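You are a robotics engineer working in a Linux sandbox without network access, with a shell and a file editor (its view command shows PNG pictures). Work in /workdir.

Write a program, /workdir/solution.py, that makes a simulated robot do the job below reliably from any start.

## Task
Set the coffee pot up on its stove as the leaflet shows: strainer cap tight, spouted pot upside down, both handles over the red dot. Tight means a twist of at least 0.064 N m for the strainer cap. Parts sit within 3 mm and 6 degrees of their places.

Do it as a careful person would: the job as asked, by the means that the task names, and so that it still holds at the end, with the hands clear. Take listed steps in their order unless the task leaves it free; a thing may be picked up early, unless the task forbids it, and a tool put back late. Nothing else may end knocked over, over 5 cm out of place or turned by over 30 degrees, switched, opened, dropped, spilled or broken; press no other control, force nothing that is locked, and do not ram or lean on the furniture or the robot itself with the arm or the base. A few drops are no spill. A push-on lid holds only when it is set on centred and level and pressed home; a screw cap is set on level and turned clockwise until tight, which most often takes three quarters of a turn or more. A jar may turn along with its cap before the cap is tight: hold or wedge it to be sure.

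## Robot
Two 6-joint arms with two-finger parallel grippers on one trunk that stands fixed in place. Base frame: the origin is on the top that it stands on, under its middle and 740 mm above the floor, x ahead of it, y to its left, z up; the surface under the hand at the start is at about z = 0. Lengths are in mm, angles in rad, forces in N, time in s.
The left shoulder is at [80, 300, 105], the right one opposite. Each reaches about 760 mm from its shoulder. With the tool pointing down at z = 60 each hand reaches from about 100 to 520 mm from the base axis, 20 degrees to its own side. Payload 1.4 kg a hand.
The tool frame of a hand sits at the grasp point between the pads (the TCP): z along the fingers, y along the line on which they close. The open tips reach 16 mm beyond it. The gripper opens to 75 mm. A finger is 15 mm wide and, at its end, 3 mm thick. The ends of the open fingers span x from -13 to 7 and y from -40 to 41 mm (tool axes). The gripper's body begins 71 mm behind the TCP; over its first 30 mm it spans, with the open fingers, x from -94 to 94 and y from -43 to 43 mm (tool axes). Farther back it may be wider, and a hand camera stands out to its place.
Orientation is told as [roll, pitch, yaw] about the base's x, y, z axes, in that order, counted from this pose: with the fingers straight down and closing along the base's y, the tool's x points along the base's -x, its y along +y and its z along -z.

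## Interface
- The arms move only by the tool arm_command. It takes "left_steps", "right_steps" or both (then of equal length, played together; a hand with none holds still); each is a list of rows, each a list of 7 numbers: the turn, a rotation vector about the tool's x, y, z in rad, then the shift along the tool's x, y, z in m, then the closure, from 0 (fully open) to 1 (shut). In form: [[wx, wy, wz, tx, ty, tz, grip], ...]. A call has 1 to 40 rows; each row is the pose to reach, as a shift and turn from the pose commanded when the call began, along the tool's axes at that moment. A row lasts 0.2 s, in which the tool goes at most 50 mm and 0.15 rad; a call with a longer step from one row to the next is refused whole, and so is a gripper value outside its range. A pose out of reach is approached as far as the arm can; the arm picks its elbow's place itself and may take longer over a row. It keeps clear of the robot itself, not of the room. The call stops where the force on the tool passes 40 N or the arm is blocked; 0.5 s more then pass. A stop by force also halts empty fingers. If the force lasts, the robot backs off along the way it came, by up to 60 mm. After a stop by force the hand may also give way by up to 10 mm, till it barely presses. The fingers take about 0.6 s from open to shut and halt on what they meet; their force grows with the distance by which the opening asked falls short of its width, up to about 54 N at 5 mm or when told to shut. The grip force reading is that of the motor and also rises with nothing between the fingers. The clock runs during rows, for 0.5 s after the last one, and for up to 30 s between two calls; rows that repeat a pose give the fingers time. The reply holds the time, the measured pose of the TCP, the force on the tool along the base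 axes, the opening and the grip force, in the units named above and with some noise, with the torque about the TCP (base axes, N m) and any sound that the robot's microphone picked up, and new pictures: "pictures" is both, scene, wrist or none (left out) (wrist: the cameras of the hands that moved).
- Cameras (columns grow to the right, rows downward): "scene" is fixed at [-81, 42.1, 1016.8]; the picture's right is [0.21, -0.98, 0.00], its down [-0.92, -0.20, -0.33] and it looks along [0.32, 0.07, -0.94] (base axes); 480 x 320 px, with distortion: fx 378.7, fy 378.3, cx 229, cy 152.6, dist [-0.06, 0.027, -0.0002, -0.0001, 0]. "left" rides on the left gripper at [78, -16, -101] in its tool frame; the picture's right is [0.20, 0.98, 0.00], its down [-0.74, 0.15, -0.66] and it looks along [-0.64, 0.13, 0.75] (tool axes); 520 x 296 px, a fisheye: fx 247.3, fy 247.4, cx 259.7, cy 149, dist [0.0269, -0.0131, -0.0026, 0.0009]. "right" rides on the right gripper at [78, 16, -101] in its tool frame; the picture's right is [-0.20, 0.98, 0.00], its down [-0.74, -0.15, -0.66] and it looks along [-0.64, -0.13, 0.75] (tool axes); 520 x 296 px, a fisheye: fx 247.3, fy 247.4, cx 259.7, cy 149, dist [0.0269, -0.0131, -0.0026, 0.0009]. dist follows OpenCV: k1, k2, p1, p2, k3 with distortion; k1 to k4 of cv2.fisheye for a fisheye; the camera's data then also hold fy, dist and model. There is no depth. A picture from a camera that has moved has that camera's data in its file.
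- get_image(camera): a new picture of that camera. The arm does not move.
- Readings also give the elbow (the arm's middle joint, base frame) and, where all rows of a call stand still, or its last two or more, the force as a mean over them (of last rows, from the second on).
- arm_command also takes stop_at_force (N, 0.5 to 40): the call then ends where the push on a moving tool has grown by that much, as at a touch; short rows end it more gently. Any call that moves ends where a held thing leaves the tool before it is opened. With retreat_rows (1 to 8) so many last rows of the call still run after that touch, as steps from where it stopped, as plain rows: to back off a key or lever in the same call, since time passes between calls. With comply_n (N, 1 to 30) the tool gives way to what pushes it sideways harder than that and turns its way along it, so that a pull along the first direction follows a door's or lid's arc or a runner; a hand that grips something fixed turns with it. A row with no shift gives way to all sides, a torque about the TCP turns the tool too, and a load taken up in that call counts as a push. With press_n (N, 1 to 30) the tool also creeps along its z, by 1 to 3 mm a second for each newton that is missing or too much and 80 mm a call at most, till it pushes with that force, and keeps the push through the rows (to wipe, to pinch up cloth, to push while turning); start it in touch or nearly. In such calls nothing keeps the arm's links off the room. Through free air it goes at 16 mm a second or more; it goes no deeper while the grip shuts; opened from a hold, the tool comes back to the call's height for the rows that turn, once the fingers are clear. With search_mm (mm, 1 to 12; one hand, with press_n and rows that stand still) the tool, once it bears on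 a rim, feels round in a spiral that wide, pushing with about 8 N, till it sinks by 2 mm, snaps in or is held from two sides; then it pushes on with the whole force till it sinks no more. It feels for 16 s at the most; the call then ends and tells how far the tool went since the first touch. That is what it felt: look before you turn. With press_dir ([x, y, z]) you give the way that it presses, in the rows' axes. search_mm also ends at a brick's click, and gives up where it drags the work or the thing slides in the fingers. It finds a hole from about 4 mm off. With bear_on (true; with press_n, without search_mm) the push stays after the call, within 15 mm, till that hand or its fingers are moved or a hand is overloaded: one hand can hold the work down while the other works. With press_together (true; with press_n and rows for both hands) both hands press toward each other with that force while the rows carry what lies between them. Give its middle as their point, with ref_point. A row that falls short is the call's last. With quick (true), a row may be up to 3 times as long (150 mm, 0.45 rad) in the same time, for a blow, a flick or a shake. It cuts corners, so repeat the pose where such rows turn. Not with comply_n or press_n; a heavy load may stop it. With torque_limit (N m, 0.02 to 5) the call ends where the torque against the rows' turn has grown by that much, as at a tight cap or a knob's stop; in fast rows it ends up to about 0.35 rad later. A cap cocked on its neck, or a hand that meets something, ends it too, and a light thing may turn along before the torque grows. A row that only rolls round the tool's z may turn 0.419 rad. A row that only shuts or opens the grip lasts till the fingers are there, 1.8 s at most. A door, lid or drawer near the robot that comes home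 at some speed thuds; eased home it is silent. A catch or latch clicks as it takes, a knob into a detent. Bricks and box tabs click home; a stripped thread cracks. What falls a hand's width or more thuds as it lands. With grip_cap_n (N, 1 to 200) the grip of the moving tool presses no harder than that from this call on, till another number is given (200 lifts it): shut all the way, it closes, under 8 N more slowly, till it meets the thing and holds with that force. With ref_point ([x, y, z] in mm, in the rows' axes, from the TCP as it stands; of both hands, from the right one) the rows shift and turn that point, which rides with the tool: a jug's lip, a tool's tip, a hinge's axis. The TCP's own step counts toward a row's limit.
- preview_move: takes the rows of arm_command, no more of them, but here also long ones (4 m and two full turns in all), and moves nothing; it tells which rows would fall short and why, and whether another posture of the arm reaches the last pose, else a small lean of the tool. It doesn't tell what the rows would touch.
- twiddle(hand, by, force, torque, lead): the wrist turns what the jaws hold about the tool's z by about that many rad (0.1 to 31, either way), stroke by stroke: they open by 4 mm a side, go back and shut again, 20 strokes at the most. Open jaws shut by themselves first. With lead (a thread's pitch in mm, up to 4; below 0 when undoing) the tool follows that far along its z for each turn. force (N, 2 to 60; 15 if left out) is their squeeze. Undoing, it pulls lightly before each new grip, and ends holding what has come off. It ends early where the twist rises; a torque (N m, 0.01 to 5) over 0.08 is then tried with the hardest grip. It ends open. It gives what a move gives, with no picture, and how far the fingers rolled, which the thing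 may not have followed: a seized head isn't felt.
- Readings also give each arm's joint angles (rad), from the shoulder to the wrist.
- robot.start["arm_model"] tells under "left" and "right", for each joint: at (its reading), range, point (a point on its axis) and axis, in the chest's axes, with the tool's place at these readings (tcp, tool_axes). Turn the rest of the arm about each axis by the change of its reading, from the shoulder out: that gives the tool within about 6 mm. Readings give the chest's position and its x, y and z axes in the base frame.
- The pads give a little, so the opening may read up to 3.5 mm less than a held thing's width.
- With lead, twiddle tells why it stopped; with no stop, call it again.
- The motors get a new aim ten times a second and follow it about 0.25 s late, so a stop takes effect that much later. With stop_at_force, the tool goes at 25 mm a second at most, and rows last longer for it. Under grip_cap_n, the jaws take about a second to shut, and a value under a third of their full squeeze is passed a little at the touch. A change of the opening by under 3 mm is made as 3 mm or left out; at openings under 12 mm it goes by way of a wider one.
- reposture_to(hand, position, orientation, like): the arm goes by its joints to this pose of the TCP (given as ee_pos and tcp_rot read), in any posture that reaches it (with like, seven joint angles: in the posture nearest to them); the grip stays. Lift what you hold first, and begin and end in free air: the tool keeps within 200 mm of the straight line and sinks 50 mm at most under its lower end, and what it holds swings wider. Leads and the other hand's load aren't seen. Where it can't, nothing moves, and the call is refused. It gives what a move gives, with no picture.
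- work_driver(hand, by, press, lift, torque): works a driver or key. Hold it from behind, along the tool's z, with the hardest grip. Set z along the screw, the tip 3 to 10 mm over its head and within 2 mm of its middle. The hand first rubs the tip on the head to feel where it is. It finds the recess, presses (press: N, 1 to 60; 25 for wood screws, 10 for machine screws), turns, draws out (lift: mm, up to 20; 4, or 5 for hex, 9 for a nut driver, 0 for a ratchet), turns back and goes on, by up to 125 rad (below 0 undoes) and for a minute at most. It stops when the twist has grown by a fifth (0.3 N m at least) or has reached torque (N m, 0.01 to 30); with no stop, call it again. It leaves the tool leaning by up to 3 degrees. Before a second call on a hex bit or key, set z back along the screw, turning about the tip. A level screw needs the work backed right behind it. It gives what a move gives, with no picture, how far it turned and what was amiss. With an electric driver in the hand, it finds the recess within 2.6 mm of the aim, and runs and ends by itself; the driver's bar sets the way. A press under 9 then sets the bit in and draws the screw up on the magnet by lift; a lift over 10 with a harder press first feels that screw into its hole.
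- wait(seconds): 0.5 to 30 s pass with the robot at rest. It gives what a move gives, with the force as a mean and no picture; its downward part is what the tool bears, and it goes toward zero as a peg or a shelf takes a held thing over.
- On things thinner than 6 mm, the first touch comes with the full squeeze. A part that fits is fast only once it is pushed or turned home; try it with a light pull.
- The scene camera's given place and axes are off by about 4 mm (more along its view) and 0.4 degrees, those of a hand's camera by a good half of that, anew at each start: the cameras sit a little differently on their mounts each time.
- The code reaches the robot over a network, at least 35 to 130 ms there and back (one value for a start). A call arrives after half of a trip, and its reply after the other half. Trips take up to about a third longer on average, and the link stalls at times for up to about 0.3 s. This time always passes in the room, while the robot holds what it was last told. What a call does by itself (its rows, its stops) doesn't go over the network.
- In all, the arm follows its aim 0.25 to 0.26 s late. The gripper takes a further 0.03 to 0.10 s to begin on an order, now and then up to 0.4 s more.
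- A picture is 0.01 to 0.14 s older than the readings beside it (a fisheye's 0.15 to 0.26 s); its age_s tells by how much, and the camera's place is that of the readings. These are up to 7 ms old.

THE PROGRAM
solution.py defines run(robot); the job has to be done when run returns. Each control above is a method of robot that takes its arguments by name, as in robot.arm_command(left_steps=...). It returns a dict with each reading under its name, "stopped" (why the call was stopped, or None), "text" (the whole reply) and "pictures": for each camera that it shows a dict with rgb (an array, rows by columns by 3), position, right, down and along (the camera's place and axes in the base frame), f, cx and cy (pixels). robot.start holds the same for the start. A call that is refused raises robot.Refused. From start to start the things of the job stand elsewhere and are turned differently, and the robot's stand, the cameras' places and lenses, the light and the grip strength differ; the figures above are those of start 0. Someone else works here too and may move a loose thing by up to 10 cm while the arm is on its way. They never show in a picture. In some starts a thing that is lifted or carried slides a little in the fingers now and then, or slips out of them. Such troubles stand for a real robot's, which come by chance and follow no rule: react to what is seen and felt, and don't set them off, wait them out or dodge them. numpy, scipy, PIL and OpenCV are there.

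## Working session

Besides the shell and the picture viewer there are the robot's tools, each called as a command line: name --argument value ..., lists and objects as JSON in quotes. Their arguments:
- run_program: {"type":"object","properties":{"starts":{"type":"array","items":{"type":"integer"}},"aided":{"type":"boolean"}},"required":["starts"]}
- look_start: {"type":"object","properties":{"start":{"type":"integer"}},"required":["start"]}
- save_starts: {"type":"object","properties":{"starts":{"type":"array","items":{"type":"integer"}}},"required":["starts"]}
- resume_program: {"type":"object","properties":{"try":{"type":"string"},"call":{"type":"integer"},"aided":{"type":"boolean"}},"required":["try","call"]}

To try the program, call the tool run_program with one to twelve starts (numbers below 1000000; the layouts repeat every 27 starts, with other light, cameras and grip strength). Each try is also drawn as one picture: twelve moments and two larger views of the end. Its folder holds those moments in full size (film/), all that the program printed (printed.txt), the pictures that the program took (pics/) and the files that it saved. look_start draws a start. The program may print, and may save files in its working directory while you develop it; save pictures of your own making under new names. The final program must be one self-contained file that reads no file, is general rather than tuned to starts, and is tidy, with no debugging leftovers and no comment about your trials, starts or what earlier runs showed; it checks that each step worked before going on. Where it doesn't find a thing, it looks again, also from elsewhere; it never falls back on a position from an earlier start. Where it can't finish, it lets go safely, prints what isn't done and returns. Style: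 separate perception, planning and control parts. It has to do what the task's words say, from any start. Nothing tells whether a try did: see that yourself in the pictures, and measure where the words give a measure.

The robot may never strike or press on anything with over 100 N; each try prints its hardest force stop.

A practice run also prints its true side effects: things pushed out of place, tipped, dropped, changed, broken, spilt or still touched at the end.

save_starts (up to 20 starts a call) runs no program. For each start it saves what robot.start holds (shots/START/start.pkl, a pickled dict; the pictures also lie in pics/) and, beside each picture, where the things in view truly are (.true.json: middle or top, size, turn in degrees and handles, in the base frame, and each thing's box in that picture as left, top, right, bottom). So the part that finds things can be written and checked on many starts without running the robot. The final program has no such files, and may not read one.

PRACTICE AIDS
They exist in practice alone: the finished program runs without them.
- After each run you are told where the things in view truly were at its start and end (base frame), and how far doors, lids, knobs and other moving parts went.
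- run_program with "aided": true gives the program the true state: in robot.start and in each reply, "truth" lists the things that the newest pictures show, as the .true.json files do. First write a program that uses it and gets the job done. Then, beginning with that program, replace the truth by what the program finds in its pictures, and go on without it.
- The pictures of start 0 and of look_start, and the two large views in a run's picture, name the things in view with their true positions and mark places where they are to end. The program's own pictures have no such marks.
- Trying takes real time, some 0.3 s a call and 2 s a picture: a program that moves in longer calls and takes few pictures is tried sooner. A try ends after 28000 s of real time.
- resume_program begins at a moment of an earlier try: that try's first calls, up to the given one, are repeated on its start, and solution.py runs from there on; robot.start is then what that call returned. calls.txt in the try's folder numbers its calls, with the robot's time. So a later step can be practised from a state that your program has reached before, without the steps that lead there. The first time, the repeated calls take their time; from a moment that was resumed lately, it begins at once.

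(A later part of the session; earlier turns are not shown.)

```bash
cd /workdir && cat src/8_job.py
```

```text
# ======================================================================================
# The job: finding everything
# ======================================================================================

class Survey:
    """Finds the things and sees each from close by, which also shows the arms' errors."""

    def __init__(self, crew):
        self.crew, self.eyes, self.world = crew, crew.eyes, crew.world
        self.mottle = {}
        self.calibrated = set()

    def scan_scene(self, pictures=None):
        pictures = pictures or self.crew.robot.get_image(camera="scene")["pictures"]
        picture = self.eyes.prepare("scene", pictures["scene"])
        if self.eyes.leaflet is None:
            self.eyes.find_leaflet(picture)
        self.eyes.map_table(picture)
        self.eyes.scan(picture, 8)

    def searches(self):
        """Searches from one place after another, and pauses after each."""
        for swing in (0.5, 1.2):
            for hand in HANDS:
                self.crew.park(hand, swing)
            self.scan_scene()
            yield
            self.scan_scene()
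            yield
        for hand in HANDS:
            for tool in lookouts(hand):
                self.crew.park(other_hand(hand))
                if self.crew.space(hand).clearance(tool) > 25:
                    self.crew.travel(hand, tool, 25, look=True)
                    self.crew.look(hand)
                    self.eyes.scan(self.crew.last_picture, 15)
                    yield

    def calibrate(self, hand):
        """Looks at the stove from several sides."""
        if hand not in self.calibrated and "stove" in self.eyes.confirmed:
            self.calibrated.add(hand)
            for turn in (0, 1.2, -1.2):
                self.crew.view(hand, "stove", turn, 35)

    def confirm(self, name):
        """Sees a find from close by, or gives it up."""
        for hand, turn in itertools.product(self.crew.hands_by_distance(name), (0, 1.0)):
            self.calibrate(hand)
            if self.crew.view(hand, name, turn, 35 if name == "stove" else 25):
                self.eyes.confirmed.add(name)
                if name in CANS:
                    self.mottle[name] = self.eyes.unevenness(self.crew.last_picture, name)
                return
        self.eyes.forget(name)

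    def tell_cans_apart(self):
        if all(self.world.parent[name] is None for name in CANS) and self.mottle["pot"] > self.mottle["boiler"]:
            places = [self.world.pose_of(name) for name in CANS]
            for name, place in zip(CANS, places[::-1]):
                self.world.put(name, None, place, on_table(3, 0.25))
            self.mottle = dict(zip(CANS, sorted(self.mottle.values(), reverse=True)))

    def complete(self):
        """Goes on until every thing is confirmed."""
        searches = self.searches()
        while len(self.eyes.confirmed) < len(THINGS):
            if next(searches, True):
                missing = ", ".join(name for name in THINGS if name not in self.eyes.confirmed)
                raise Trouble(f"could not find the {missing}")
            finds = [name for name in self.world.things() if name not in self.eyes.confirmed]
            for name in sorted(finds, key=lambda name: (name != "stove", self.crew.hands_by_distance(name))):
                self.confirm(name)
        self.tell_cans_apart()
        for hand in HANDS:
            self.calibrate(hand)


# ======================================================================================
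# The job: handling the parts
# ======================================================================================

# How a part may move as it is gripped, and afterwards, along and about the tool's axes.
AT_THE_GRIP = np.array([0.4, 1.3, 0.3, 0.008, 0.005, 0.02])
IN_THE_FINGERS = np.array([0.15, 0.05, 0.15, 0.001, 0.004, 0.002])
RETRY_OFFSETS = [(0, 0), (0, 0), (1.3, 0), (-1.3, 0), (0, 1.3), (0, -1.3)]

# The boiler's handle nearly outweighs it: let go with the handle up, it would rock over the posts.
HANDLE_DIP = radians(2)


def descent(entry):
    """The heights of a part on its way down: close together where it may catch, the last under its seat."""
    last = -1.5
    heights = [height for height in (entry - 5, entry - 11) if height > last + 3]
    return heights + list(np.linspace(entry - 11, last, int(max(entry - 11, 0) / 13) + 2)[1:])


class Handling:
    """Picks parts up, and sets them on the stove or on the table."""

    def __init__(self, crew, stack):
        self.crew, self.eyes, self.world, self.stack = crew, crew.eyes, crew.world, stack

    def is_holding(self, hand):
        name = self.world.held_by(hand)
        return name is not None and self.crew.arms[hand].opening > PARTS[name].width - 5

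    def check_hold(self, hand):
        if not self.is_holding(hand):
            raise Trouble(f"the {self.world.held_by(hand)} is no longer in the fingers")

    def expect(self, hand, name):
        """Looks for a part, which has to show itself or by what it carries."""
        if not self.crew.look(hand, name) & set(self.world.with_riders(name)):
            raise Missing(name)

    def bring(self, name, setbacks):
        """Takes a part to its seat, or to a spot from which it can be taken there."""
        seat = self.stack.seat_of(name)
        transfer, is_direct = plan_transfer(self.eyes, name, seat, setbacks)
        turn = pose(rotation=rot_z(yaw_of(inverse(seat) @ transfer.goal)) @ rot_y(HANDLE_DIP * (name == "boiler")))
        is_seated, is_near = self.stack.is_seated(name), norm(self.stack.miss_of(name)[:3, 3]) < 10
        self.crew.park(other_hand(transfer.hand))
        if transfer.opening < FULL_OPENING:
            self.crew.arms[transfer.hand].set_opening(transfer.opening)
        self.reach_for(name, transfer.hand, transfer.hold)
        self.grip(name, transfer.hand)
        if is_direct and is_near:
            self.seat(name, transfer.hand, turn, 2.5 if is_seated else min(PARTS[name].entry, 11) + 3)
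            return
        self.lift(name, transfer.hand)
        checkpoint(self, name + " held", transfer=transfer, turn=turn)
        if is_direct:
            self.put_on(name, transfer.hand, turn)
        else:
            self.put_down(name, transfer.hand, transfer.goal)

    # --- picking up

    def reach_for(self, name, hand, hold):
        """Brings the open fingers round a part, looking on the way."""
        arm, planned = self.crew.arms[hand], self.world.pose_of(name)

        def grasp():
            return level(self.world.pose_of(name)) @ hold

        def check():
            self.expect(hand, name)
            change = inverse(planned) @ self.world.pose_of(name)
            if norm(change[:3, 3]) > 15 or abs(yaw_of(change)) > 0.3:
                raise Trouble(f"the {name} has been moved")

        top = max(carry(self.world.pose_of(rider), (0, 0, THINGS[rider].height))[2]
                  for rider in self.world.with_riders(name))
        just_above = top - planned[2, 3] - PARTS[name].tip_height + 14
        self.crew.travel(hand, backed_off(grasp(), TransferPlanner.HOVER), look=True)
        check()
        arm.go(backed_off(grasp(), just_above), CARRYING, look=True)
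        check()
        arm.go(grasp(), look=True)
        check()
        self.home_in(hand, grasp, name)

    def home_in(self, hand, target, name):
        arm = self.crew.arms[hand]
        for tolerance in (1.3, 1.5, 1.8, 2.2):
            if norm(arm.tool[:3, 3] - target()[:3, 3]) > tolerance:
                arm.go(target(), look=True)
                self.crew.look(hand, name)

    def grip(self, name, hand):
        arm, width = self.crew.arms[hand], PARTS[name].width
        self.world.hand_over(name, hand)
        arm.set_opening(width + 6, 2)
        arm.set_opening(width - 10, 4, pictures="wrist")
        self.world.loosen(name, AT_THE_GRIP)
        if abs(arm.opening - width) > 4.5:
            raise Trouble(f"the fingers did not close on the {name}")
        self.crew.look(hand, name)

    def lift(self, name, hand):
        """Lifts a part clear. One that slides in the fingers is put down again, for a better hold."""
        arm, place, gripped = self.crew.arms[hand], self.world.pose_of(name), self.world.value[name]
        is_on_stove = norm(self.stack.miss_of(name)[:2, 3]) < 30
        height = PARTS[name].entry + 10 - self.stack.miss_of(name)[2, 3] if is_on_stove else TransferPlanner.LIFT
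        arm.go(raised(arm.tool, height), look=True)
        self.check_hold(hand)
        self.world.loosen(name, 2 * IN_THE_FINGERS)
        is_seen = name in self.crew.look(hand, name)
        if not is_seen or norm((self.world.value[name] - gripped)[:3, 3]) > GRIP_DEPTH[name] / 2:
            if not is_on_stove:
                self.put_down(name, hand, upright(*place[:2, 3], 0, yaw_of(place)))
            raise Trouble(f"the {name} has slid in the fingers")

    # --- putting on the stove

    def tool_for(self, name, turn, height):
        """The pose of the tool that holds a part over its seat."""
        return raised(self.stack.seat_of(name), height) @ turn @ inverse(self.world.value[name])

    def look_at_work(self, name, hand):
        """Looks at a held part and its seat. Returns the things that were seen."""
        self.check_hold(hand)
        return self.crew.look(hand, name, PARTS[name].base)

    def hover(self, name, hand, turn):
        """Brings a part over its seat, so high that it stays clear even if it has slid, and looks."""
        space, entry = self.crew.space(hand), PARTS[name].entry
        tools = [self.tool_for(name, turn, entry + room) for room in np.linspace(min(GRIP_DEPTH[name] + 6, 30), 14, 5)]
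        self.crew.travel(hand, next((tool for tool in tools if space.clearance(tool) > 3), tools[-1]), look=True)
        self.world.loosen(name, 2 * IN_THE_FINGERS)
        seen = self.look_at_work(name, hand)
        if name not in seen:
            raise Trouble(f"the {name} cannot be made out in the fingers")
        if not seen & set(self.world.with_riders("stove")):
            raise Missing("stove")

    def put_on(self, name, hand, turn):
        self.hover(name, hand, turn)
        if norm(self.stack.miss_of(name)[:2, 3]) > 15:
            self.hover(name, hand, turn)
        self.crew.arms[hand].go(self.tool_for(name, turn, PARTS[name].entry + 8), look=True)
        self.look_at_work(name, hand)
        self.seat(name, hand, turn, PARTS[name].entry + 3)

    def seat(self, name, hand, turn, height):
        """Centres a held part at a height, lowers it, and lets go; tries again where it catches."""
        for count, offset in enumerate(RETRY_OFFSETS, 1):
            aim = turn @ pose((*offset, 0))
            self.align(name, hand, aim, height)
            above = self.crew.arms[hand].tool
            # A cap that has caught the thread would take the basket with it, so it is never carried off.
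            if self.lower(name, hand, aim, height) or (name == "cap" and count == len(RETRY_OFFSETS)):
                self.leave_on_stove(name, hand)
                return
            self.back_out(name, hand, above)
        raise Trouble(f"the {name} does not go onto its seat")

    def align(self, name, hand, aim, height):
        """Holds a part at a height over its seat, and corrects until it is centred."""
        for attempt in range(7):
            self.crew.arms[hand].go(self.tool_for(name, aim, height), is_free=height > PARTS[name].entry, look=True)
            self.look_at_work(name, hand)
            miss = inverse(aim) @ self.stack.miss_of(name)
            if norm(miss[:2, 3]) < 0.6 + 0.15 * attempt and abs(yaw_of(miss)) < 0.015 and miss[2, 3] < height + 2.5:
                return

    def lower(self, name, hand, aim, start):
        """Lowers a part onto its seat in steps. Tells whether it got there."""
        for height in descent(min(start, PARTS[name].entry)):
            self.crew.arms[hand].go(self.tool_for(name, aim, height), is_free=False, look=True)
            self.world.loosen(name, IN_THE_FINGERS)
            self.stack.nudge()
            self.look_at_work(name, hand)
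            miss = self.stack.miss_of(name)
            if miss[2, 3] > max(height, 0) + 4 or (height > 0 and self.stack.is_boiler_upset()):
                return False
        handle_dip = -miss[2, 0]
        return miss[2, 3] < PARTS[name].guided and (name != "boiler" or handle_dip > HANDLE_DIP / 4)

    def back_out(self, name, hand, above):
        """Goes up again by the way it came, and checks that the boiler still stands."""
        self.crew.arms[hand].go(above, is_free=False, look=True)
        self.stack.nudge(4)
        self.look_at_work(name, hand)
        self.stack.settle()
        if self.stack.is_boiler_upset():
            raise Trouble("the boiler has been pushed off its seat")

    def leave_on_stove(self, name, hand):
        self.world.hand_over(name, PARTS[name].base)
        self.stack.nudge()
        self.let_go(name, hand)
        self.world.loosen(name, spread_of(1.0, 3, 0.04, 0.02))
        self.stack.settle(name)
        self.expect(hand, name)

    # --- putting down

    def put_down(self, name, hand, place):
        arm = self.crew.arms[hand]
        self.crew.travel(hand, raised(place, TransferPlanner.LIFT) @ inverse(self.world.value[name]), look=True)
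        self.check_hold(hand)
        self.world.loosen(name, 2 * IN_THE_FINGERS)
        self.crew.look(hand, name)
        for height in (16, 7, -2):
            target = raised(place, height) @ inverse(self.world.value[name])
            arm.go(target, is_free=False)
            if arm.tool[2, 3] > target[2, 3] + 5:
                break
        self.drop_from_mind(name, 3)
        self.let_go(name, hand)
        self.expect(hand, name)

    def drop_from_mind(self, name, doubt):
        """Takes a part to stand on the table, under where it was last."""
        place = self.world.pose_of(name)
        self.world.put(name, None, upright(*place[:2, 3], 0, yaw_of(place)), on_table(doubt, 0.03 * doubt))

    def let_go(self, name, hand):
        """Opens the fingers and rises clear of the part."""
        arm = self.crew.arms[hand]
        arm.set_opening(PARTS[name].width + 6, 4)
        arm.set_opening(FULL_OPENING, 2)
        self.rise(hand)

    def rise(self, hand):
        """Goes straight up, as far as the arm can, until the fingers are over all that is near them."""
        arm, space = self.crew.arms[hand], self.crew.space(hand)
        tops = [solid.outline()[:, 2].max() for name in self.world.things() if name not in self.world.with_riders(hand)
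                for solid in self.eyes.solids_of(name) if norm(solid.frame[:2, 3] - arm.tool[:2, 3]) < 70]
        heights = np.linspace(max(max(tops, default=0) + 12 - space.lowest_point(arm.tool), 5), 0, 8)
        height = next((height for height in heights if space.joints(raised(arm.tool, height)) is not None), 0)
        arm.go(raised(arm.tool, height), look=True)


# ======================================================================================
# The job: screwing the cap down
# ======================================================================================

THREAD_ANGLE = 2 * pi * THREAD_LENGTH / THREAD_PITCH
LONG_STEP, SHORT_STEP, LAST_BIT = 0.3, 0.08, 0.22
TIGHT = 0.1


class Screwing:
    """Turns the cap in strokes. Pressing down keeps basket and boiler from turning along.

    Long strokes with a light press run the cap down the thread. Under the full press the fingers
    creep down the cap toward the basket, so it is drawn tight in a short stroke from a fresh grip,
    until the twist stands TIGHT (N m) above what the free thread and the joints' friction gave.
    """

    def __init__(self, handling):
        self.handling, self.crew, self.world, self.stack = handling, handling.crew, handling.world, handling.stack
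        self.turned = 0.0
        self.free_twists = [0.06]

    def hold(self, stroke, angle):
        """The pose of the tool round the cap, at an angle from the stroke's start."""
        return pose(self.world.pose_of("cap")[:3, 3] + (0, 0, 0.7)) @ hold_on("cap", stroke.start - angle, stroke.lean)

    def tighten(self, setbacks):
        stroke = plan_stroke(self.crew.eyes, self.crew.nearest_hand("cap"), setbacks)
        hand, arm = stroke.hand, self.crew.arms[stroke.hand]
        self.turned = THREAD_ANGLE * self.stack.cap_sunk / THREAD_LENGTH
        self.crew.park(other_hand(hand))
        self.crew.travel(hand, raised(self.hold(stroke, 0), 25), look=True)
        self.look(hand)
        arm.go(self.hold(stroke, 0), look=True)
        for _ in range(int(1.5 * THREAD_ANGLE / stroke.span) + 7):
            self.look(hand)
            self.grip(stroke)
            angle = self.run_down(stroke) if self.turned < THREAD_ANGLE - LAST_BIT - 0.1 else self.draw_tight(stroke)
            self.release(stroke)
            if self.stack.is_cap_tight:
                break
            arm.follow([self.hold(stroke, back) for back in np.linspace(angle, 0, 16)], CARRYING, look=True)
        self.handling.rise(hand)
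        self.world.loosen("cap", spread_of(0, 2, 0, 0))
        self.look(hand)
        if not self.stack.is_cap_tight:
            raise Trouble("the cap does not come tight")

    def look(self, hand):
        """Checks the count of the turns against how far the cap is seen to have sunk."""
        self.handling.expect(hand, "cap")
        gap = self.stack.miss_of("cap")[2, 3]
        if abs(gap) > 1.4:
            self.stack.is_cap_tight = self.stack.is_cap_tight and gap < 0
            self.stack.cap_sunk = np.clip(self.stack.cap_sunk - gap, 0, THREAD_LENGTH)
            self.turned = THREAD_ANGLE * self.stack.cap_sunk / THREAD_LENGTH

    def grip(self, stroke):
        arm, width = self.crew.arms[stroke.hand], PARTS["cap"].width
        self.handling.home_in(stroke.hand, partial(self.hold, stroke, 0), "cap")
        arm.set_opening(width + 6, 2)
        arm.set_opening(width - 10, 4)
        if abs(arm.opening - width) > 4.5:
            raise Trouble("the fingers did not close on the cap")

    def release(self, stroke):
        self.crew.arms[stroke.hand].relax()
        self.crew.arms[stroke.hand].set_opening(FULL_OPENING, 4)
        self.world.loosen("cap", spread_of(0.1, 0.6, 0.002, 0))
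        self.world.loosen("boiler", spread_of(0.8, 0.1, 0.004, 0.05))

    def run_down(self, stroke):
        """One stroke along the free thread. Returns its angle."""
        span = min(stroke.span, THREAD_ANGLE - LAST_BIT - self.turned)
        steps = self.turn(stroke, np.linspace(0, span, int(span / LONG_STEP) + 2), LIGHT_PRESS)
        self.free_twists += [twist for angle, twist in steps if angle < SHORTEST_STROKE]
        return span

    def draw_tight(self, stroke):
        """One short stroke past the thread's end, at which the twist has to be high. Returns its angle."""
        angles, twists = zip(*self.turn(stroke, np.arange(0, SHORTEST_STROKE, SHORT_STEP), FULL_PRESS))
        # Half a turn beyond the thread's end, the basket can only have turned along with a tight cap.
        self.stack.is_cap_tight = (np.mean(twists[-3:]) > np.median(self.free_twists) + TIGHT
                                   or self.turned > THREAD_ANGLE + pi)
        return angles[-1]

    def turn(self, stroke, angles, push):
        """Turns the gripped cap from angle to angle. Yields each with the twist there."""
        arm, axis = self.crew.arms[stroke.hand], pose(self.world.pose_of("cap")[:3, 3])
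        gripped = inverse(axis) @ arm.tool
        for start, end in zip(angles, angles[1:]):
            twist = arm.press_along([axis @ upright(z=-THREAD_PITCH * angle / (2 * pi), yaw=-angle) @ gripped
                                     for angle in np.linspace(start, end, 2 + int((end - start) / 0.07))], push)
            self.count(end - start)
            yield end, twist

    def count(self, angle):
        self.turned += angle
        sunk = THREAD_LENGTH * min(self.turned / THREAD_ANGLE, 1)
        self.world.value["cap"][2, 3] -= sunk - self.stack.cap_sunk
        self.stack.cap_sunk = sunk


# ======================================================================================
# The job: its steps
# ======================================================================================

ATTEMPTS = 8

Step = namedtuple("Step", "words is_done do")


class Job:
    def __init__(self, robot):
        self.crew = Crew(robot)
        self.world, self.eyes, self.stack = self.crew.world, self.crew.eyes, Stack(self.crew.world)
        self.survey, self.handling = Survey(self.crew), Handling(self.crew, self.stack)
        self.screwing = Screwing(self.handling)
        self.setbacks = 0
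        self.straight = set()

    def place(self, name):
        """Brings a part until it is in place; the handles have to be the truer the fewer tries it took."""
        for degrees in (3, 3, 4, 4.5):
            if self.stack.is_in_place(name, degrees):
                return
            self.straight.discard(name)
            self.handling.bring(name, self.setbacks)
        if not self.stack.is_in_place(name, 5):
            raise Trouble(f"the {name} does not sit in its place")

    def is_cap_on(self):
        return self.world.parent.get("cap") == "basket" and (self.stack.cap_sunk > 1 or self.stack.is_seated("cap"))

    def place_cap(self):
        self.stack.cap_sunk, self.stack.is_cap_tight = 0.0, False
        self.place("cap")

    def tighten_cap(self):
        self.straight.clear()
        self.screwing.tighten(self.setbacks)

    def straighten(self, name):
        """Looks at a can until it is clear where its handle points, and puts it right if it is off."""
        nearest = self.crew.nearest_hand(name)
        self.world.loosen(name, spread_of(0, 0, 0, 0.04))
        for hand, turn in itertools.product((nearest, other_hand(nearest)), (0, 0.8, -0.8)):
            if self.crew.view(hand, name, turn, 20) and self.world.doubt(name, "stove")[5, 5] < radians(0.6) ** 2:
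                self.place(name)
                self.straight.add(name)
                return
        raise Missing(name)

    def steps(self):
        def placing(words, name):
            return Step(words, partial(self.stack.is_seated, name), partial(self.place, name))

        def aiming(name):
            return Step(f"the {name}'s handle over the dot", lambda: name in self.straight, partial(self.straighten, name))

        return [placing("the burner in its ring", "burner"),
                placing("the boiler on the posts", "boiler"),
                placing("the basket in the boiler", "basket"),
                Step("the cap on the basket", self.is_cap_on, self.place_cap),
                Step("the cap tight", lambda: self.stack.is_cap_tight, self.tighten_cap),
                aiming("boiler"),
                placing("the pot on top", "pot"),
                aiming("pot")]

    def open_steps(self):
        return [step for step in self.steps() if not step.is_done()]

    def free_hands(self):
        """Puts down what a hand holds, and brings both hands up from the things."""
        for hand, arm in self.crew.arms.items():
            name = self.world.held_by(hand)
            if name and self.handling.is_holding(hand):
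                self.handling.rise(hand)
                self.handling.put_down(name, hand, spot_for_held(self.eyes, hand))
            elif name:
                self.handling.drop_from_mind(name, 40)
                self.eyes.confirmed.discard(name)
            if arm.closure > 0:
                arm.relax()
                arm.set_opening(FULL_OPENING, 4)
            if self.crew.space(hand).clearance(arm.tool) < ROUTE_MARGIN + 3:
                self.handling.rise(hand)

    def work(self):
        """Does the first step that is open, again and again. After a setback it first frees the
        hands and finds what is lost."""
        attempts = Counter()
        while self.open_steps() and max(attempts.values(), default=0) < ATTEMPTS:
            words = "looking"
            try:
                self.free_hands()
                self.survey.complete()
                for step in self.open_steps()[:1]:
                    words, self.setbacks = step.words, attempts[step.words]
                    checkpoint(self, words)
                    attempts[words] += 1
                    step.do()
                self.stack.settle()
            except Trouble as trouble:
                print("Setback:", trouble)
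                attempts["looking"] += words == "looking"
                if isinstance(trouble, Missing) and self.world.parent.get(trouble.name) not in HANDS:
                    self.eyes.confirmed.discard(trouble.name)

    def run(self):
        self.survey.scan_scene(self.crew.robot.start["pictures"])
        self.work()
        if self.open_steps():
            print("Not done:", "; ".join(step.words for step in self.open_steps()))
        try:
            self.free_hands()
            for hand in HANDS:
                self.crew.park(hand)
        except Trouble as trouble:
            print("The hands may not be clear:", trouble)


def run(robot):
    Job(robot).run()
```

```bash
cd /workdir && ./build.sh dev && cat src/6_planning.py
```

```text
2455 solution.py
# ======================================================================================
# Planning
# ======================================================================================

JOINT_MARGIN = 0.04
ROUTE_MARGIN = 12.0
SLIDING_ROOM = 10.0
LEANS = (-0.6, -0.45, -0.3, -0.15, 0.0, 0.12, 0.25, 0.38, 0.52, 0.68, 0.85)
TURNS = np.arange(36) * 2 * pi / 36

# hold: the tool's pose in the part's frame. goal: where the part goes. opening: of the fingers on the way in.
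Transfer = namedtuple("Transfer", "merit hand hold goal opening")


def stance(position, yaw, lean, bank=0.0):
    """A pose of the tool. With lean, the camera's side is lower and the fingers point ahead."""
    return pose(position, rot_z(yaw) @ rot_y(-lean) @ rot_x(bank) @ DOWN)


def to_polar(hand, tool):
    """Swing, radius, height, yaw from the radius, lean and bank, round the arm's foot."""
    x, y, z = tool[:3, 3] - FOOT[hand]
    axes, swing = tool[:3, :3] @ DOWN, atan2(y, x)
    return np.array([swing, hypot(x, y), z, wrap(atan2(axes[1, 0], axes[0, 0]) - swing),
                     asin(axes[2, 0]), atan2(axes[2, 1], axes[2, 2])])


def from_polar(hand, polar):
    swing, radius, z, yaw, lean, bank = polar
    return stance(FOOT[hand] + (radius * cos(swing), radius * sin(swing), z), swing + yaw, lean, bank)


def backed_off(tool, distance):
    return tool @ pose((0, 0, -distance))


def straight_line(start, end, step=6.0):
    """Poses from one to another, without the first."""
    twist = to_twist(inverse(start) @ end)
    count = int(max(norm(twist[:3]), 150 * norm(twist[3:])) / step) + 1
    return [start @ from_twist(twist * k / count) for k in range(1, count + 1)]


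def hold_on(name, turn, lean):
    """The tool's pose in the frame of a part that it holds."""
    part = PARTS[name]
    height = part.tip_height + part.depth * cos(lean) + 5.5 * abs(sin(lean))
    return stance((0, 0, height), turn, lean) @ pose((-1, 0, part.depth - 15.5))


class Space:
    """What one arm, with what it holds, has to keep clear of."""

    def __init__(self, eyes, hand, opening=None, without=()):
        world = self.world = eyes.world
        self.hand, self.barred = hand, eyes.barred[hand]
        self.fingers = finger_balls(eyes.opening[hand] if opening is None else opening)
        held = [name for name in world.with_riders(hand)[1:] if name not in without]
        self.load = np.vstack([np.zeros((0, 3))] + [solid.placed(world.relative(name, hand)[0]).outline()
                                                    for name in held for solid in THINGS[name].solids])
        self.load = np.vstack([self.load, self.load - SLIDING_ROOM * world.pose_of(hand)[2, :3]])
        things = [solid for name in world.things() if name not in (*held, *without)
                  for solid in eyes.solids_of(name)]
        self.solids = SolidSet(things + eyes.fixtures)
        self.berths = np.array([0] * len(things) + [5 if solid in ARM_STANDS else 12 for solid in eyes.fixtures])[:, None]
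        self.other_arm = None

    def mind_other_arm(self, eyes):
        self.other_arm = eyes.balls_of(other_hand(self.hand))
        return self

    def joints(self, tool, margin=JOINT_MARGIN):
        q = self.world.joints_at(self.hand, tool)
        return q if is_in_range(q, margin) else None

    def clearance(self, tool, over_table=True):
        """The least gap at a pose of the tool, in mm; far below zero if the arm cannot get there."""
        q = self.joints(tool)
        if q is None:
            return -1000.0
        balls = arm_balls(self.hand, q, self.fingers, tool)
        balls = np.vstack([balls, np.column_stack([carry(tool, self.load), np.zeros(len(self.load))])])
        moving, hand = balls[2:], balls[13:]
        gaps = [(self.solids.distances(moving[:, :3]) - self.berths - moving[:, 3]).min(), body_gap(self.hand, q),
                *(100 * norm(q - barred) - 25 for barred in self.barred)]
        if len(self.load):
            gaps.append(ball_gap(balls[:7], balls[-len(self.load):]) - 10)
        if over_table:
            gaps.append((hand[:, 2] - hand[:, 3]).min())
        if self.other_arm is not None:
            gaps.append(ball_gap(moving, self.other_arm) - 20)
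        return min(gaps)

    def lowest_point(self, tool):
        return carry(tool, np.vstack([self.load, self.fingers[:, :3]]))[:, 2].min()

    def route(self, start, end, margin=ROUTE_MARGIN):
        """Poses of the tool that lead from one pose to another, keeping a held part about level."""
        if self.joints(end, 0.01) is None:
            raise Trouble(f"a pose is out of the {self.hand} arm's reach")
        return Router(self, start, end, margin).route()

    def has_route(self, start, end):
        try:
            return bool(self.route(start, end, ROUTE_MARGIN / 2))
        except Trouble:
            return False


class Router:
    """Finds a way between two poses of the tool, in polar terms round the arm's foot."""

    SCALE = np.array([300, 1, 1, 110, 150, 150])

    def __init__(self, space, start, end, margin):
        self.space, self.margin = space, margin
        self.tool_at = partial(from_polar, space.hand)
        self.ends = np.array([to_polar(space.hand, start), to_polar(space.hand, end)])
        self.end_gaps = np.array([max(space.clearance(start), -25), max(space.clearance(end), 0)]) - 1
        self.hang = max(tool[2, 3] - space.lowest_point(tool) for tool in (start, end))

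    def is_clear(self, polar):
        """Near the ends it may be as tight as it is there."""
        allowed = (self.end_gaps + norm((self.ends - polar) * self.SCALE) / 8).min()
        return self.space.clearance(self.tool_at(polar)) >= min(allowed, self.margin)

    def between(self, start, end):
        return np.linspace(start, end, int(norm((end - start) * self.SCALE) / 12) + 2)[1:]

    def is_open(self, start, end):
        polars = self.between(start, end)[:-1]
        return all(self.is_clear(polars[k]) for k in sorted(range(len(polars)), key=lambda k: (k + 2) % 4))

    def above(self, polar, floor, tilt):
        """The pose raised until all that hangs from the hand is over a height, tilted, and drawn into reach."""
        candidates = [polar + (0, shift, max(floor + self.hang - polar[2], 30 * tilt), 0, tilt, 0)
                      for shift in (0, -15, 15, -30, 30, -45, 50, -60, -80, -100, -130)]
        return next(filter(self.is_clear, candidates), None)

    def plain_ways(self):
        """Straight where it is near or high; else over the loose things. Tilted a little, the hand gets higher."""
        start, end = self.ends
        if norm(self.tool_at(start)[:3, 3] - self.tool_at(end)[:3, 3]) < 70 or self.ends[:, 2].min() - self.hang > 80:
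            yield [start, end]
        for tilt, floor in itertools.product((0, 0.15, 0.3, 0.45), (82, 110, 150, 60, 200)):
            first, last = self.above(start, floor, tilt), self.above(end, floor, tilt)
            if first is not None and last is not None:
                yield [start, first, last, end]
                for share in (0.3, 0.7):
                    middle = self.above(first + share * (last - first) + (0, 30, 0, 0, 0, 0), floor, 0.15)
                    if middle is not None:
                        yield [start, first, middle, last, end]

    def random_way(self):
        """Grows a tree from each end toward random poses until the two meet."""
        random = np.random.default_rng(0)
        spread = np.array([0.3, 0, 0, 0.6, 0 if len(self.space.load) else 0.4, 0])
        trees = [[[end]] for end in self.ends]
        for count in range(900):
            goal = self.ends[0] + (self.ends[1] - self.ends[0]) * random.uniform(size=6) + random.normal(size=6) * spread
            goal[1:3] = random.uniform(110, 560), random.uniform(15, 200) + self.hang
            goal[4] += random.uniform(-0.05, 0.45)
            first = self.grow(trees[count % 2], goal, 8)
            second = self.grow(trees[1 - count % 2], first[-1], 100)
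            if np.allclose(first[-1], second[-1]):
                return self.shortened((first + second[-2::-1])[::-1 if count % 2 else 1])
        raise Trouble(f"the {self.space.hand} arm finds no clear way")

    def grow(self, tree, goal, steps):
        """Lengthens the branch that ends nearest to a pose toward it, and returns that branch."""
        branch = tree[norm((np.array([branch[-1] for branch in tree]) - goal) * self.SCALE).argmin()]
        for polar in itertools.takewhile(self.is_clear, self.between(branch[-1], goal)[:steps]):
            branch = branch + [polar]
            tree.append(branch)
        return branch

    def shortened(self, stops):
        kept, k = [stops[0]], 0
        while k < len(stops) - 1:
            k = next(j for j in range(len(stops) - 1, k, -1) if j == k + 1 or self.is_open(stops[k], stops[j]))
            kept.append(stops[k])
        return kept

    def route(self):
        stops = next((way for way in self.plain_ways() if all(map(self.is_open, way, way[1:]))), None)
        stops = stops or self.random_way()
        return [self.tool_at(polar) for start, end in zip(stops, stops[1:]) for polar in self.between(start, end)]


def other_hand(hand):
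    return HANDS[hand == HANDS[0]]


def parking_place(space, swing):
    """A high pose, swung outward by about an angle."""
    poses = [from_polar(space.hand, (-MIRROR[space.hand] * turn, radius, 235, 0, 0.5, 0))
             for turn in swing + np.array([0, 0.4, -0.4, 0.8, -0.8, -1.2]) for radius in (235, 205)]
    return max(poses, key=lambda tool: min(space.clearance(tool), 26))


def lookouts(hand):
    """High poses from which the hand's camera, all in all, sees the table on its side."""
    return [from_polar(hand, (MIRROR[hand] * swing, radius, 190, MIRROR[hand] * yaw, 0.2, 0))
            for swing, radius, yaw in ((0.9, 230, 0.9), (1.3, 200, 1.2), (0.8, 230, 0), (0.1, 260, 0.4),
                                       (0.1, 260, -0.8), (-0.8, 230, -0.8), (0.5, 300, 1.7))]


def best_view(space, point, margin, turn=0.0):
    """A pose from which the hand's camera sees a point from above, yawed by about an angle from the radius."""
    swing = to_polar(space.hand, pose(point))[0]
    choices = itertools.product(np.arange(-4, 5) * 0.4, (-0.25, 0.0, 0.2, 0.4, 0.6, 0.75), (105, 140, 190, 250), (0.3, 0))

    def cost(choice):
        yaw, lean, distance, offset = choice
        return abs(yaw - turn) + 2 * abs(lean) + distance / 100 + 2 * (0.3 - offset)

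    for yaw, lean, distance, offset in sorted(choices, key=cost):
        tool = stance(point, swing + yaw, lean) @ pose((offset * distance, 0, -distance))
        if tool[2, 3] > 100 and space.joints(tool, 0.1) is not None and space.clearance(tool) > margin:
            return tool
    return None


def free_spots(eyes, name):
    """Places on the table with room for a part, those between the arms first."""
    others = set(eyes.world.things()) - set(eyes.world.with_riders(name))
    solids = SolidSet([solid for other in others for solid in eyes.solids_of(other)] + eyes.fixtures)
    spots = lattice(range(140, 361, 20), range(-380, 381, 20), [10])
    room = solids.distances(spots).min(0)
    chosen = []
    for k in np.argsort(norm(spots - (240, 0, 10)) - 3 * np.minimum(room, 110)):
        if room[k] > 55 and all(norm(spots[k] - spot) > 70 for spot in chosen) and eyes.is_on_table(spots[k], 25):
            chosen.append(spots[k])
    return [upright(x, y) for x, y, _ in chosen]


def spot_for_held(eyes, hand):
    """A roomy place near by to which a hand can take what it holds or, failing that, the one under it."""
    world, space = eyes.world, Space(eyes, hand).mind_other_arm(eyes)
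    name = world.held_by(hand)
    here = world.pose_of(name)

    def tools(place):
        return [raised(place, height) @ inverse(world.value[name]) for height in (TransferPlanner.LIFT, 0, 60)]

    def room(place):
        return min(space.clearance(tool, over_table=False) for tool in tools(place))

    for spot in sorted(free_spots(eyes, name), key=lambda spot: norm(spot[:3, 3] - here[:3, 3]))[:8]:
        places = (spot @ upright(yaw=yaw_of(here) + turn) for turn in sorted(wrap(TURNS), key=abs))
        place = next((place for place in places if room(place) > 18), None)
        if place is not None and space.has_route(world.pose_of(hand), tools(place)[0]):
            return place
    below = upright(*here[:2, 3], 0, yaw_of(here))
    if room(below) < -2 or not eyes.is_on_table(below[:3, 3], -30):
        raise Trouble(f"there is no room to put the {name} down")
    return below


def level(place):
    return upright(*place[:3, 3], yaw_of(place))


class Stack:
    """Where the parts belong, and whether they are there."""

    # Screwing the cap takes the boiler along a little, so it is set on that much the other way.
    HEAD_START = radians(3.5)

    def __init__(self, world):
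        self.world = world
        self.cap_sunk = 0.0
        self.is_cap_tight = False

    def height_of(self, name):
        return PARTS[name].seat - self.cap_sunk * (name == "cap")

    def height_over_table(self, name):
        return self.height_of(name) + self.height_over_table(PARTS[name].base) if name in PARTS else 0.0

    def seat_of(self, name):
        """Where a part belongs: on the axis of what carries it, turned as the stove is."""
        yaw = yaw_of(self.world.pose_of("stove")) + self.HEAD_START * (name == "boiler" and not self.cap_sunk)
        x, y, _ = carry(self.world.pose_of(PARTS[name].base), (0, 0, self.height_of(name)))
        return upright(x, y, self.height_over_table(name), yaw)

    def miss_of(self, name):
        """The pose of a part's foot, seen from its seat."""
        return inverse(self.seat_of(name)) @ self.world.pose_of(name)

    def is_seated(self, name):
        if self.world.parent.get(name) != PARTS[name].base:
            return False
        miss = self.miss_of(name)
        return norm(miss[:2, 3]) < 2.8 and miss[2, 3] < 2.0 and tilt_of(miss) < radians(3.5)

    def is_in_place(self, name, degrees):
        """Whether a part is seated, with its handle so near to its aim and the boiler's load near the stove's axis."""
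        if not self.is_seated(name) or not THINGS[name].has_yaw:
            return self.is_seated(name)
        off_axis = max(norm(self.world.relative(rider, "stove")[0][:2, 3]) for rider in self.world.with_riders(name))
        return (abs(yaw_of(self.miss_of(name))) < radians(degrees) and (name == "pot" or off_axis < 0.7 * degrees)
                and abs(yaw_of(self.world.relative(name, "stove")[0])) < radians(5))

    def settle(self, released=None):
        """Takes in that the seated parts, and those that were just let go, rest on their seats."""
        for name in PARTS:
            if name == released or (name, released) == ("basket", "cap"):
                self.world.rest(name, self.height_of(name), PARTS[name].play)
            elif self.is_seated(name):
                self.world.rest(name, self.height_of(name), 3 * PARTS[name].play)

    def nudge(self, strength=1.0):
        """Takes in that the boiler may have been touched."""
        if self.world.parent.get("boiler") == "stove":
            self.world.loosen("boiler", strength * spread_of(0.5, 0.1, 0.008, 0.015))

    def is_boiler_upset(self):
        return self.world.parent.get("boiler") == "stove" and not self.is_seated("boiler")


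class TransferPlanner:
    """Chooses the hand and the hold with which a part goes from its place to another.

    After setbacks it varies its choice, the more so the more there were.
    """

    HOVER, LIFT = 75.0, 25.0

    def __init__(self, eyes, name, setbacks, opening):
        random = np.random.default_rng(setbacks)
        self.whims = {key: random.uniform(0, 1.5 * setbacks) for key in (*HANDS, *LEANS, *range(1, 13))}
        self.world, self.name, self.part = eyes.world, name, PARTS[name]
        self.eyes, self.moving, self.opening = eyes, eyes.world.with_riders(name), opening
        self.wide = {hand: Space(eyes, hand, opening, self.moving) for hand in HANDS}
        self.narrow = {hand: Space(eyes, hand, self.part.width + 4, self.moving) for hand in HANDS}
        self.holds = self.own_holds()

    def own_holds(self):
        """The holds that leave the part's handle and spout free, with a merit each."""
        solids = THINGS[self.name].solids
        holds = {}
        for k, lean in itertools.product(range(len(TURNS)), LEANS):
            hold = hold_on(self.name, TURNS[k], lean)
            gap = 20.0
            if THINGS[self.name].has_yaw:
                balls = np.vstack([finger_balls(self.part.width), palm_balls("left"), palm_balls("right")])
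                gap = (SolidSet(solids[1:]).distances(carry(hold, balls[:, :3])) - balls[:, 3]).min()
            if gap > 7:
                off = abs(lean - self.part.lean)
                holds[k, lean] = min(gap, 16) / 2 - 10 * off - 12 * off ** 2
        return holds

    def merit_of(self, space, tools, least, enough):
        """Grows with the room round the hand and to the joints' ends; None if there is too little."""
        joints = [space.joints(tool, 2 * JOINT_MARGIN) for tool in tools]
        if any(q is None for q in joints):
            return None
        gap = min(space.clearance(tool, over_table=False) for tool in tools)
        palm = carry(tools[0], palm_balls(space.hand)[:, :3])[:, 2] - palm_balls(space.hand)[:, 3]
        slack = min(min((q - JOINT_LOW).min(), (JOINT_HIGH - q).min()) for q in joints)
        if gap < least or palm.min() < 8:
            return None
        return 8 * (min(gap, enough) - least) / (enough - least) + 20 * min(slack, 0.25)

    def in_the_open(self, hand, tool):
        return self.merit_of(self.wide[hand], [tool, backed_off(tool, self.HOVER), raised(tool, self.LIFT)], 4, 20)

    def on_stove(self, hand, tool):
        least, enough = (-6, 3) if self.name == "burner" else (-3, 1)
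        return self.merit_of(self.narrow[hand], [raised(tool, 2), raised(tool, self.part.entry + 14)], least, enough)

    def liking(self, hand, k, lean):
        return self.holds.get((k, lean), -50) / 2 + self.whims[hand] + self.whims[lean] + self.whims[1 + k // 3]

    def options(self, place, judge):
        """The merit of each hand and hold with the part at a place."""
        merits = {(hand, k, lean): judge(hand, place @ hold_on(self.name, TURNS[k], lean))
                  for hand in HANDS if norm(place[:2, 3] - FOOT[hand][:2]) < 680 for k, lean in self.holds}
        return {key: merit + self.liking(*key) for key, merit in merits.items() if merit is not None}

    def best(self, picks, drops, goal):
        """The best transfer that both ends allow. A round part may arrive turned."""
        best = None
        for (hand, k, lean), merit in picks.items():
            for j in [k] if THINGS[self.name].has_yaw else range(len(TURNS)):
                if (hand, j, lean) in drops and (best is None or merit + drops[hand, j, lean] > best.merit):
                    best = Transfer(merit + drops[hand, j, lean], hand, hold_on(self.name, TURNS[k], lean),
                                    goal @ upright(yaw=TURNS[j] - TURNS[k]), self.opening)
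        return best

    def has_room(self, place):
        points = np.vstack([solid.placed(place).outline() for solid in THINGS[self.name].solids])
        return self.wide[HANDS[0]].solids.distances(points).min() > 18

    def plan(self, goal):
        """A transfer to the goal or, if no hand can do that in one go, to a spot on the way.

        Returns it, or None, and whether it leads to the goal.
        """
        picks = self.options(level(self.world.pose_of(self.name)), self.in_the_open)
        drops = self.options(goal, self.on_stove)
        direct = self.best(picks, drops, goal)
        if not picks or (direct is not None and direct.merit > 23):
            return direct, True
        best = (direct.merit + 4, direct, True) if direct else (-np.inf, None, False)
        for spot in free_spots(self.eyes, self.name)[:14]:
            at_spot = {(hand, k, lean): self.in_the_open(hand, spot @ hold_on(self.name, TURNS[k], lean))
                       for hand, lean in {key[::2] for key in (*picks, *drops)} for k in range(len(TURNS))}
            for turn in range(0, len(TURNS), 2 if THINGS[self.name].has_yaw else len(TURNS)):
                if not self.has_room(spot @ upright(yaw=TURNS[turn])):
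                    continue
                there = {(hand, (k - turn) % len(TURNS), lean): merit + self.liking(hand, (k - turn) % len(TURNS), lean)
                         for (hand, k, lean), merit in at_spot.items() if merit is not None}
                first, second = self.best(picks, there, spot @ upright(yaw=TURNS[turn])), self.best(there, drops, goal)
                if first and second and min(first.merit, second.merit) > best[0]:
                    best = (min(first.merit, second.merit), first, False)
            if best[0] > 27:
                break
        return best[1:]


def plan_transfer(eyes, name, goal, setbacks):
    """Plans with the fingers wide open or, where there is no room for that, just wide enough."""
    for opening in (FULL_OPENING, PARTS[name].width + 10):
        transfer, is_direct = TransferPlanner(eyes, name, setbacks, opening).plan(goal)
        if transfer is not None:
            return transfer, is_direct
    raise Trouble(f"no hand can bring the {name} to the stove")


# A clockwise stroke round the cap: the hand, its lean, the hold's first yaw, and how far it turns.
Stroke = namedtuple("Stroke", "merit hand lean start span")
SHORTEST_STROKE = 0.62


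def can_press(space, tool):
    """Whether the open hand has room at a pose and over it, and the arm can be told to press there."""
    q = space.joints(tool, 0.12)
    if q is None or min(space.clearance(tool), space.clearance(raised(tool, 25))) < 7:
        return False
    command = q + press_offset(space.hand, q, FULL_PRESS)
    return is_in_range(command, 0.06) and body_gap(space.hand, command) > 12


def plan_stroke(eyes, preferred, setbacks):
    """The longest stroke that a hand can make, with a liking for one hand and for a slight lean."""
    place, random = pose(eyes.world.pose_of("cap")[:3, 3]), np.random.default_rng(setbacks)
    strokes = []
    for hand, lean in itertools.product(HANDS, [lean for lean in LEANS if lean > 0]):
        space = Space(eyes, hand, FULL_OPENING, ["cap"])
        is_free = [can_press(space, place @ hold_on("cap", yaw, lean)) for yaw in TURNS]
        liking = 4 * (hand == preferred) - 15 * abs(lean - 0.25) + random.uniform(0, 3 * setbacks)
        for first in range(len(TURNS)):
            longest = max(17 - 2 * setbacks, 6)
            count = next((n for n in range(longest) if not is_free[first - n]), longest)
            span = (count - 1) * TURNS[1]
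            if span > SHORTEST_STROKE:
                off_middle = abs(space.joints(place @ hold_on("cap", TURNS[first - count // 2], lean))[5])
                strokes.append(Stroke(count - off_middle + liking, hand, lean, TURNS[first], span))
    if not strokes:
        raise Trouble("no hand can turn the cap")
    return max(strokes, key=lambda stroke: stroke.merit)
```

```bash
cd /workdir && cat src/7_control.py && ./pl.sh 31_19 54 70
```

```text
# ======================================================================================
# Control
# ======================================================================================

# The most that a row moves: the TCP in mm, the tool and any joint in rad.
BRISK, CARRYING, GENTLE = (38, 0.125, 0.16), (22, 0.08, 0.11), (5, 0.04, 0.04)
MAX_ROWS = 40


class Lag:
    """How far each joint stays behind its command: by a bias, and by friction against its way."""

    def __init__(self):
        self.values = np.column_stack([[0, 0, 0.004, 0, 0, 0], [0.005, 0.009, 0.009, 0.008, 0.005, 0.006]])
        self.covariances = np.tile(np.diag([0.004, 0.002]) ** 2, (6, 1, 1))

    def expected(self, ways):
        return self.values[:, 0] - ways * self.values[:, 1]

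    def loosen(self, bias):
        self.covariances += np.diag([bias, bias / 4]) ** 2

    def learn(self, ways, lags, scatter):
        for j in np.nonzero(ways)[0]:
            row = np.array([1.0, -ways[j]])
            shared = self.covariances[j] @ row
            gain = shared / (row @ shared + scatter ** 2)
            self.values[j] += gain * np.clip(lags[j] - row @ self.values[j], -0.01, 0.01)
            self.covariances[j] -= np.outer(gain, shared)
        self.values[:, 1] = self.values[:, 1].clip(0.001, 0.03)


class Arm:
    """Drives one arm, so that its tool truly gets where it is sent."""

    def __init__(self, robot, eyes, hand):
        self.robot, self.eyes, self.world, self.hand = robot, eyes, eyes.world, hand
        self.lag = Lag()
        self.commanded = None
        self.closure = 0.0
        self.take(robot.start)

    @property
    def joints(self):
        return self.world.joints[self.hand]

    @property
    def tool(self):
        return self.world.pose_of(self.hand)

    @property
    def opening(self):
        return self.eyes.opening[self.hand]

    @property
    def resting_command(self):
        return self.joints - self.lag.expected(0)

    def take(self, reply):
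        """Takes in the readings; the TCP's position is finer than the joint angles."""
        q = np.array(reply[f"{self.hand}_joint angles"], float)[MOVING_JOINTS]
        miss = reply[f"{self.hand}_ee_pos"] - tool_pose(self.hand, q)[:3, 3]
        self.world.move_joints(self.hand, q + np.linalg.pinv(jacobian(self.hand, q)[:3]) @ miss)
        self.eyes.opening[self.hand] = float(reply[f"{self.hand}_gripper_width"])
        self.reply = reply

    def anchor(self):
        """Commands the pose that the arm has, so that its command is known."""
        self.commanded = tool_pose(self.hand, self.resting_command)
        angles = Rotation.from_matrix(self.commanded[:3, :3] @ DOWN).as_euler("xyz")
        try:
            self.take(self.robot.reposture_to(hand=self.hand, position=self.commanded[:3, 3].tolist(),
                                              orientation=angles.tolist()))
        except self.robot.Refused:
            self.lag.loosen(0.01)

    def play(self, commands, closures=None, **options):
        """Sends joint commands as rows."""
        if self.commanded is None:
            self.anchor()
        tools = [tool_pose(self.hand, q) for q in commands]
        closures = [self.closure] * len(tools) if closures is None else closures
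        twists = [to_twist(inverse(self.commanded) @ tool) for tool in tools]
        rows = [[*map(float, twist[3:]), *map(float, twist[:3] / 1000), float(closure)]
                for twist, closure in zip(twists, closures)]
        try:
            reply = self.robot.arm_command(**{f"{self.hand}_steps": rows}, **options)
        except self.robot.Refused as refusal:
            self.commanded = None
            raise Trouble(f"a move of the {self.hand} arm was refused: {refusal}") from refusal
        self.take(reply)
        self.commanded, self.closure = tools[-1], closures[-1]
        if "would meet" in reply["text"]:
            self.eyes.barred[self.hand].append(commands[-1])
        if reply["stopped"] or "out of reach" in reply["text"]:
            self.commanded = None
            raise Trouble(f"the {self.hand} arm was stopped: {reply['stopped'] or 'out of reach'}")

    def timed(self, waypoints, speed):
        """Splits joint waypoints into runs of rows, each with a soft start and end."""
        tools = [tool_pose(self.hand, q) for q in waypoints]
        twists = np.array([to_twist(inverse(a) @ b) for a, b in zip(tools, tools[1:])])
        steps = np.column_stack([norm(twists[:, :3]), norm(twists[:, 3:]), np.abs(np.diff(waypoints, axis=0)).max(1)])
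        clock = np.concatenate([[0], np.cumsum((steps / speed).max(1) + 1e-6)])
        runs = int(max(clock[-1] / (MAX_ROWS - 8), norm(twists[:, 3:]).sum() / 2.8)) + 1
        length = clock[-1] / runs
        count = next(n for n in range(1, MAX_ROWS) if self.paces(n).sum() >= length)
        times = np.cumsum(self.paces(count)) * length / self.paces(count).sum()
        return [np.column_stack([np.interp(run * length + times, clock, joint) for joint in waypoints.T])
                for run in range(runs)]

    @staticmethod
    def paces(count):
        return np.minimum(np.minimum(np.arange(1, count + 1), np.arange(count, 0, -1)) / 3, 1)

    def waypoints(self, tools):
        joints = [self.world.joints_at(self.hand, tool) for tool in tools]
        if not all(map(is_in_range, joints)):
            raise Trouble(f"a pose is out of the {self.hand} arm's reach")
        return np.array(joints)

    def leading(self, start, run):
        """Commands that lead each joint by its lag, and the way in which each joint turns last."""
        commands, ways, turning_point = [], np.zeros(6), start
        for q in run:
            has_moved = (np.abs(q - turning_point) > 0.0004) | ((q - turning_point) * ways > 0)
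            ways = np.where(has_moved, np.sign(q - turning_point), ways)
            turning_point = np.where(has_moved, q, turning_point)
            commands.append(q - self.lag.expected(ways))
        return commands, ways

    def follow(self, tools, speed, is_free=True, look=False):
        """Goes through true poses of the tool; at the end the joints slacken."""
        runs = self.timed(np.vstack([self.joints, self.waypoints(tools)]), speed)
        for run in runs:
            start = self.joints
            commands, ways = self.leading(start, run)
            self.play(commands + [commands[-1], commands[-1], run[-1] - self.lag.expected(0)],
                      **({"pictures": "wrist"} if look and run is runs[-1] else {}))
            if is_free:
                extent = min(norm(run[-1] - start), 0.5)
                self.lag.loosen(0.0004 + 0.004 * extent)
                self.lag.learn(ways, self.joints - commands[-1], 0.003 + 0.008 * extent)

    def go(self, tool, speed=GENTLE, **options):
        self.follow(straight_line(self.tool, tool), speed, **options)

    def press_along(self, tools, push):
        """Follows poses while pressing straight down with a force, which stays on.

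        Returns the clockwise twist that the hand then exerts, with the friction of its joints, in N m.
        """
        run = self.waypoints(tools)
        commands = [command + press_offset(self.hand, q, push) for command, q in zip(self.leading(run[0], run)[0], run)]
        self.play(self.ramp_to(commands[0]) + commands[1:] + commands[-1:] * 3)
        return self.reply[f"{self.hand}_wrist_torque"][2]

    def ramp_to(self, command):
        if self.commanded is None:
            self.anchor()
        start = joints_for(self.hand, self.commanded)
        return list(np.linspace(start, command, min(int(np.abs(command - start).max() / 0.025), 25) + 2)[1:])

    def relax(self):
        """Takes a push off."""
        self.play(self.ramp_to(self.resting_command))

    def set_opening(self, opening, rows=3, **options):
        closures = np.linspace(self.closure, 1 - np.clip(opening / FULL_OPENING, 0, 1), rows + 1)[1:].tolist()
        self.play([self.resting_command] * (rows + 2), closures + closures[-1:] * 2, **options)
        self.lag.loosen(0.002)

    def picture(self):
        """The hand's newest picture."""
        pictures = self.reply.get("pictures") or self.robot.get_image(camera=self.hand)["pictures"]
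        self.reply = {}
        return self.eyes.prepare(self.hand, pictures[self.hand])


class Crew:
    """Both arms, and what is known of the table."""

    def __init__(self, robot):
        self.robot = robot
        self.world = World()
        self.eyes = Eyes(self.world)
        self.arms = {hand: Arm(robot, self.eyes, hand) for hand in HANDS}
        self.last_picture = None

    def space(self, hand):
        return Space(self.eyes, hand).mind_other_arm(self.eyes)

    def hands_by_distance(self, name):
        return sorted(HANDS, key=lambda hand: norm(self.world.pose_of(name)[:3, 3] - FOOT[hand]))

    def nearest_hand(self, name):
        return min(HANDS, key=lambda hand: norm(self.world.pose_of(name)[:3, 3] - self.world.pose_of(hand)[:3, 3]))

    def travel(self, hand, tool, margin=ROUTE_MARGIN, look=False):
        """Goes to a pose round everything in the way; if need be, the other arm makes more room."""
        arm = self.arms[hand]
        try:
            route = self.space(hand).route(arm.tool, tool, margin)
        except Trouble:
            self.park(other_hand(hand), 1.3)
            route = self.space(hand).route(arm.tool, tool, margin / 2)
        arm.follow(route, CARRYING if self.world.held_by(hand) else BRISK, look=look)

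    def park(self, hand, swing=0.5):
        """Draws an arm up and outward, out of the other one's way."""
        arm, space = self.arms[hand], self.space(hand)
        tool = parking_place(space, swing)
        if norm(to_twist(inverse(arm.tool) @ tool)) > 30:
            try:
                route = space.route(arm.tool, tool, 25)
            except Trouble:
                route = space.route(arm.tool, tool, ROUTE_MARGIN / 2)
            arm.follow(route, BRISK)

    def look(self, hand, *wanted):
        """Takes in a picture of a hand's camera. Returns the things that were found in it."""
        self.last_picture = self.arms[hand].picture()
        return self.eyes.observe(hand, self.last_picture, wanted)

    def view(self, hand, name, turn=0.0, margin=25):
        """Goes to look at a thing from close by. Tells whether it was found; None if out of reach."""
        self.park(other_hand(hand))
        point = carry(self.world.pose_of(name), (0, 0, THINGS[name].height / 2))
        tool = best_view(self.space(hand), point, margin, turn)
        if tool is None:
            return None
        self.travel(hand, tool, margin, look=True)
        return name in self.look(hand, name)


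#54 check l basket | bas 0.84/88/0 
#55 check l basket | bas 0.86/86/1 
#56 check l basket | bas 0.76/86/1 
#58 STOP/SOUND stopped in row 2 (left hand): the force on the tool passed its limit at 40 N (the readings are from after the stop); the commanded pose is now the measured
#58 TROUBLE ('the left arm was stopped: stopped in row 2 (left hand): the force on the tool passed its limit at 40 N (the readings are from after the stop); the commanded
Setback: the left arm was stopped: stopped in row 2 (left hand): the force on the tool passed its limit at 40 N (the readings are from after the stop); the commanded pose
#61 put_down l basket | bas 0.50/68/2 bas 0.79/68/2 
#67 put_down l basket | bas 0.80/86/0 
#67 checkpoint the basket in the boiler
#68 check l basket | bas 0.86/86/0 cap 0.98/64/1 
#69 check l basket | bas 0.73/86/2 cap 0.84/64/0 
#70 check l basket | bas 0.73/86/2 sto 1.00/15/0 cap 0.83/64/1 
```

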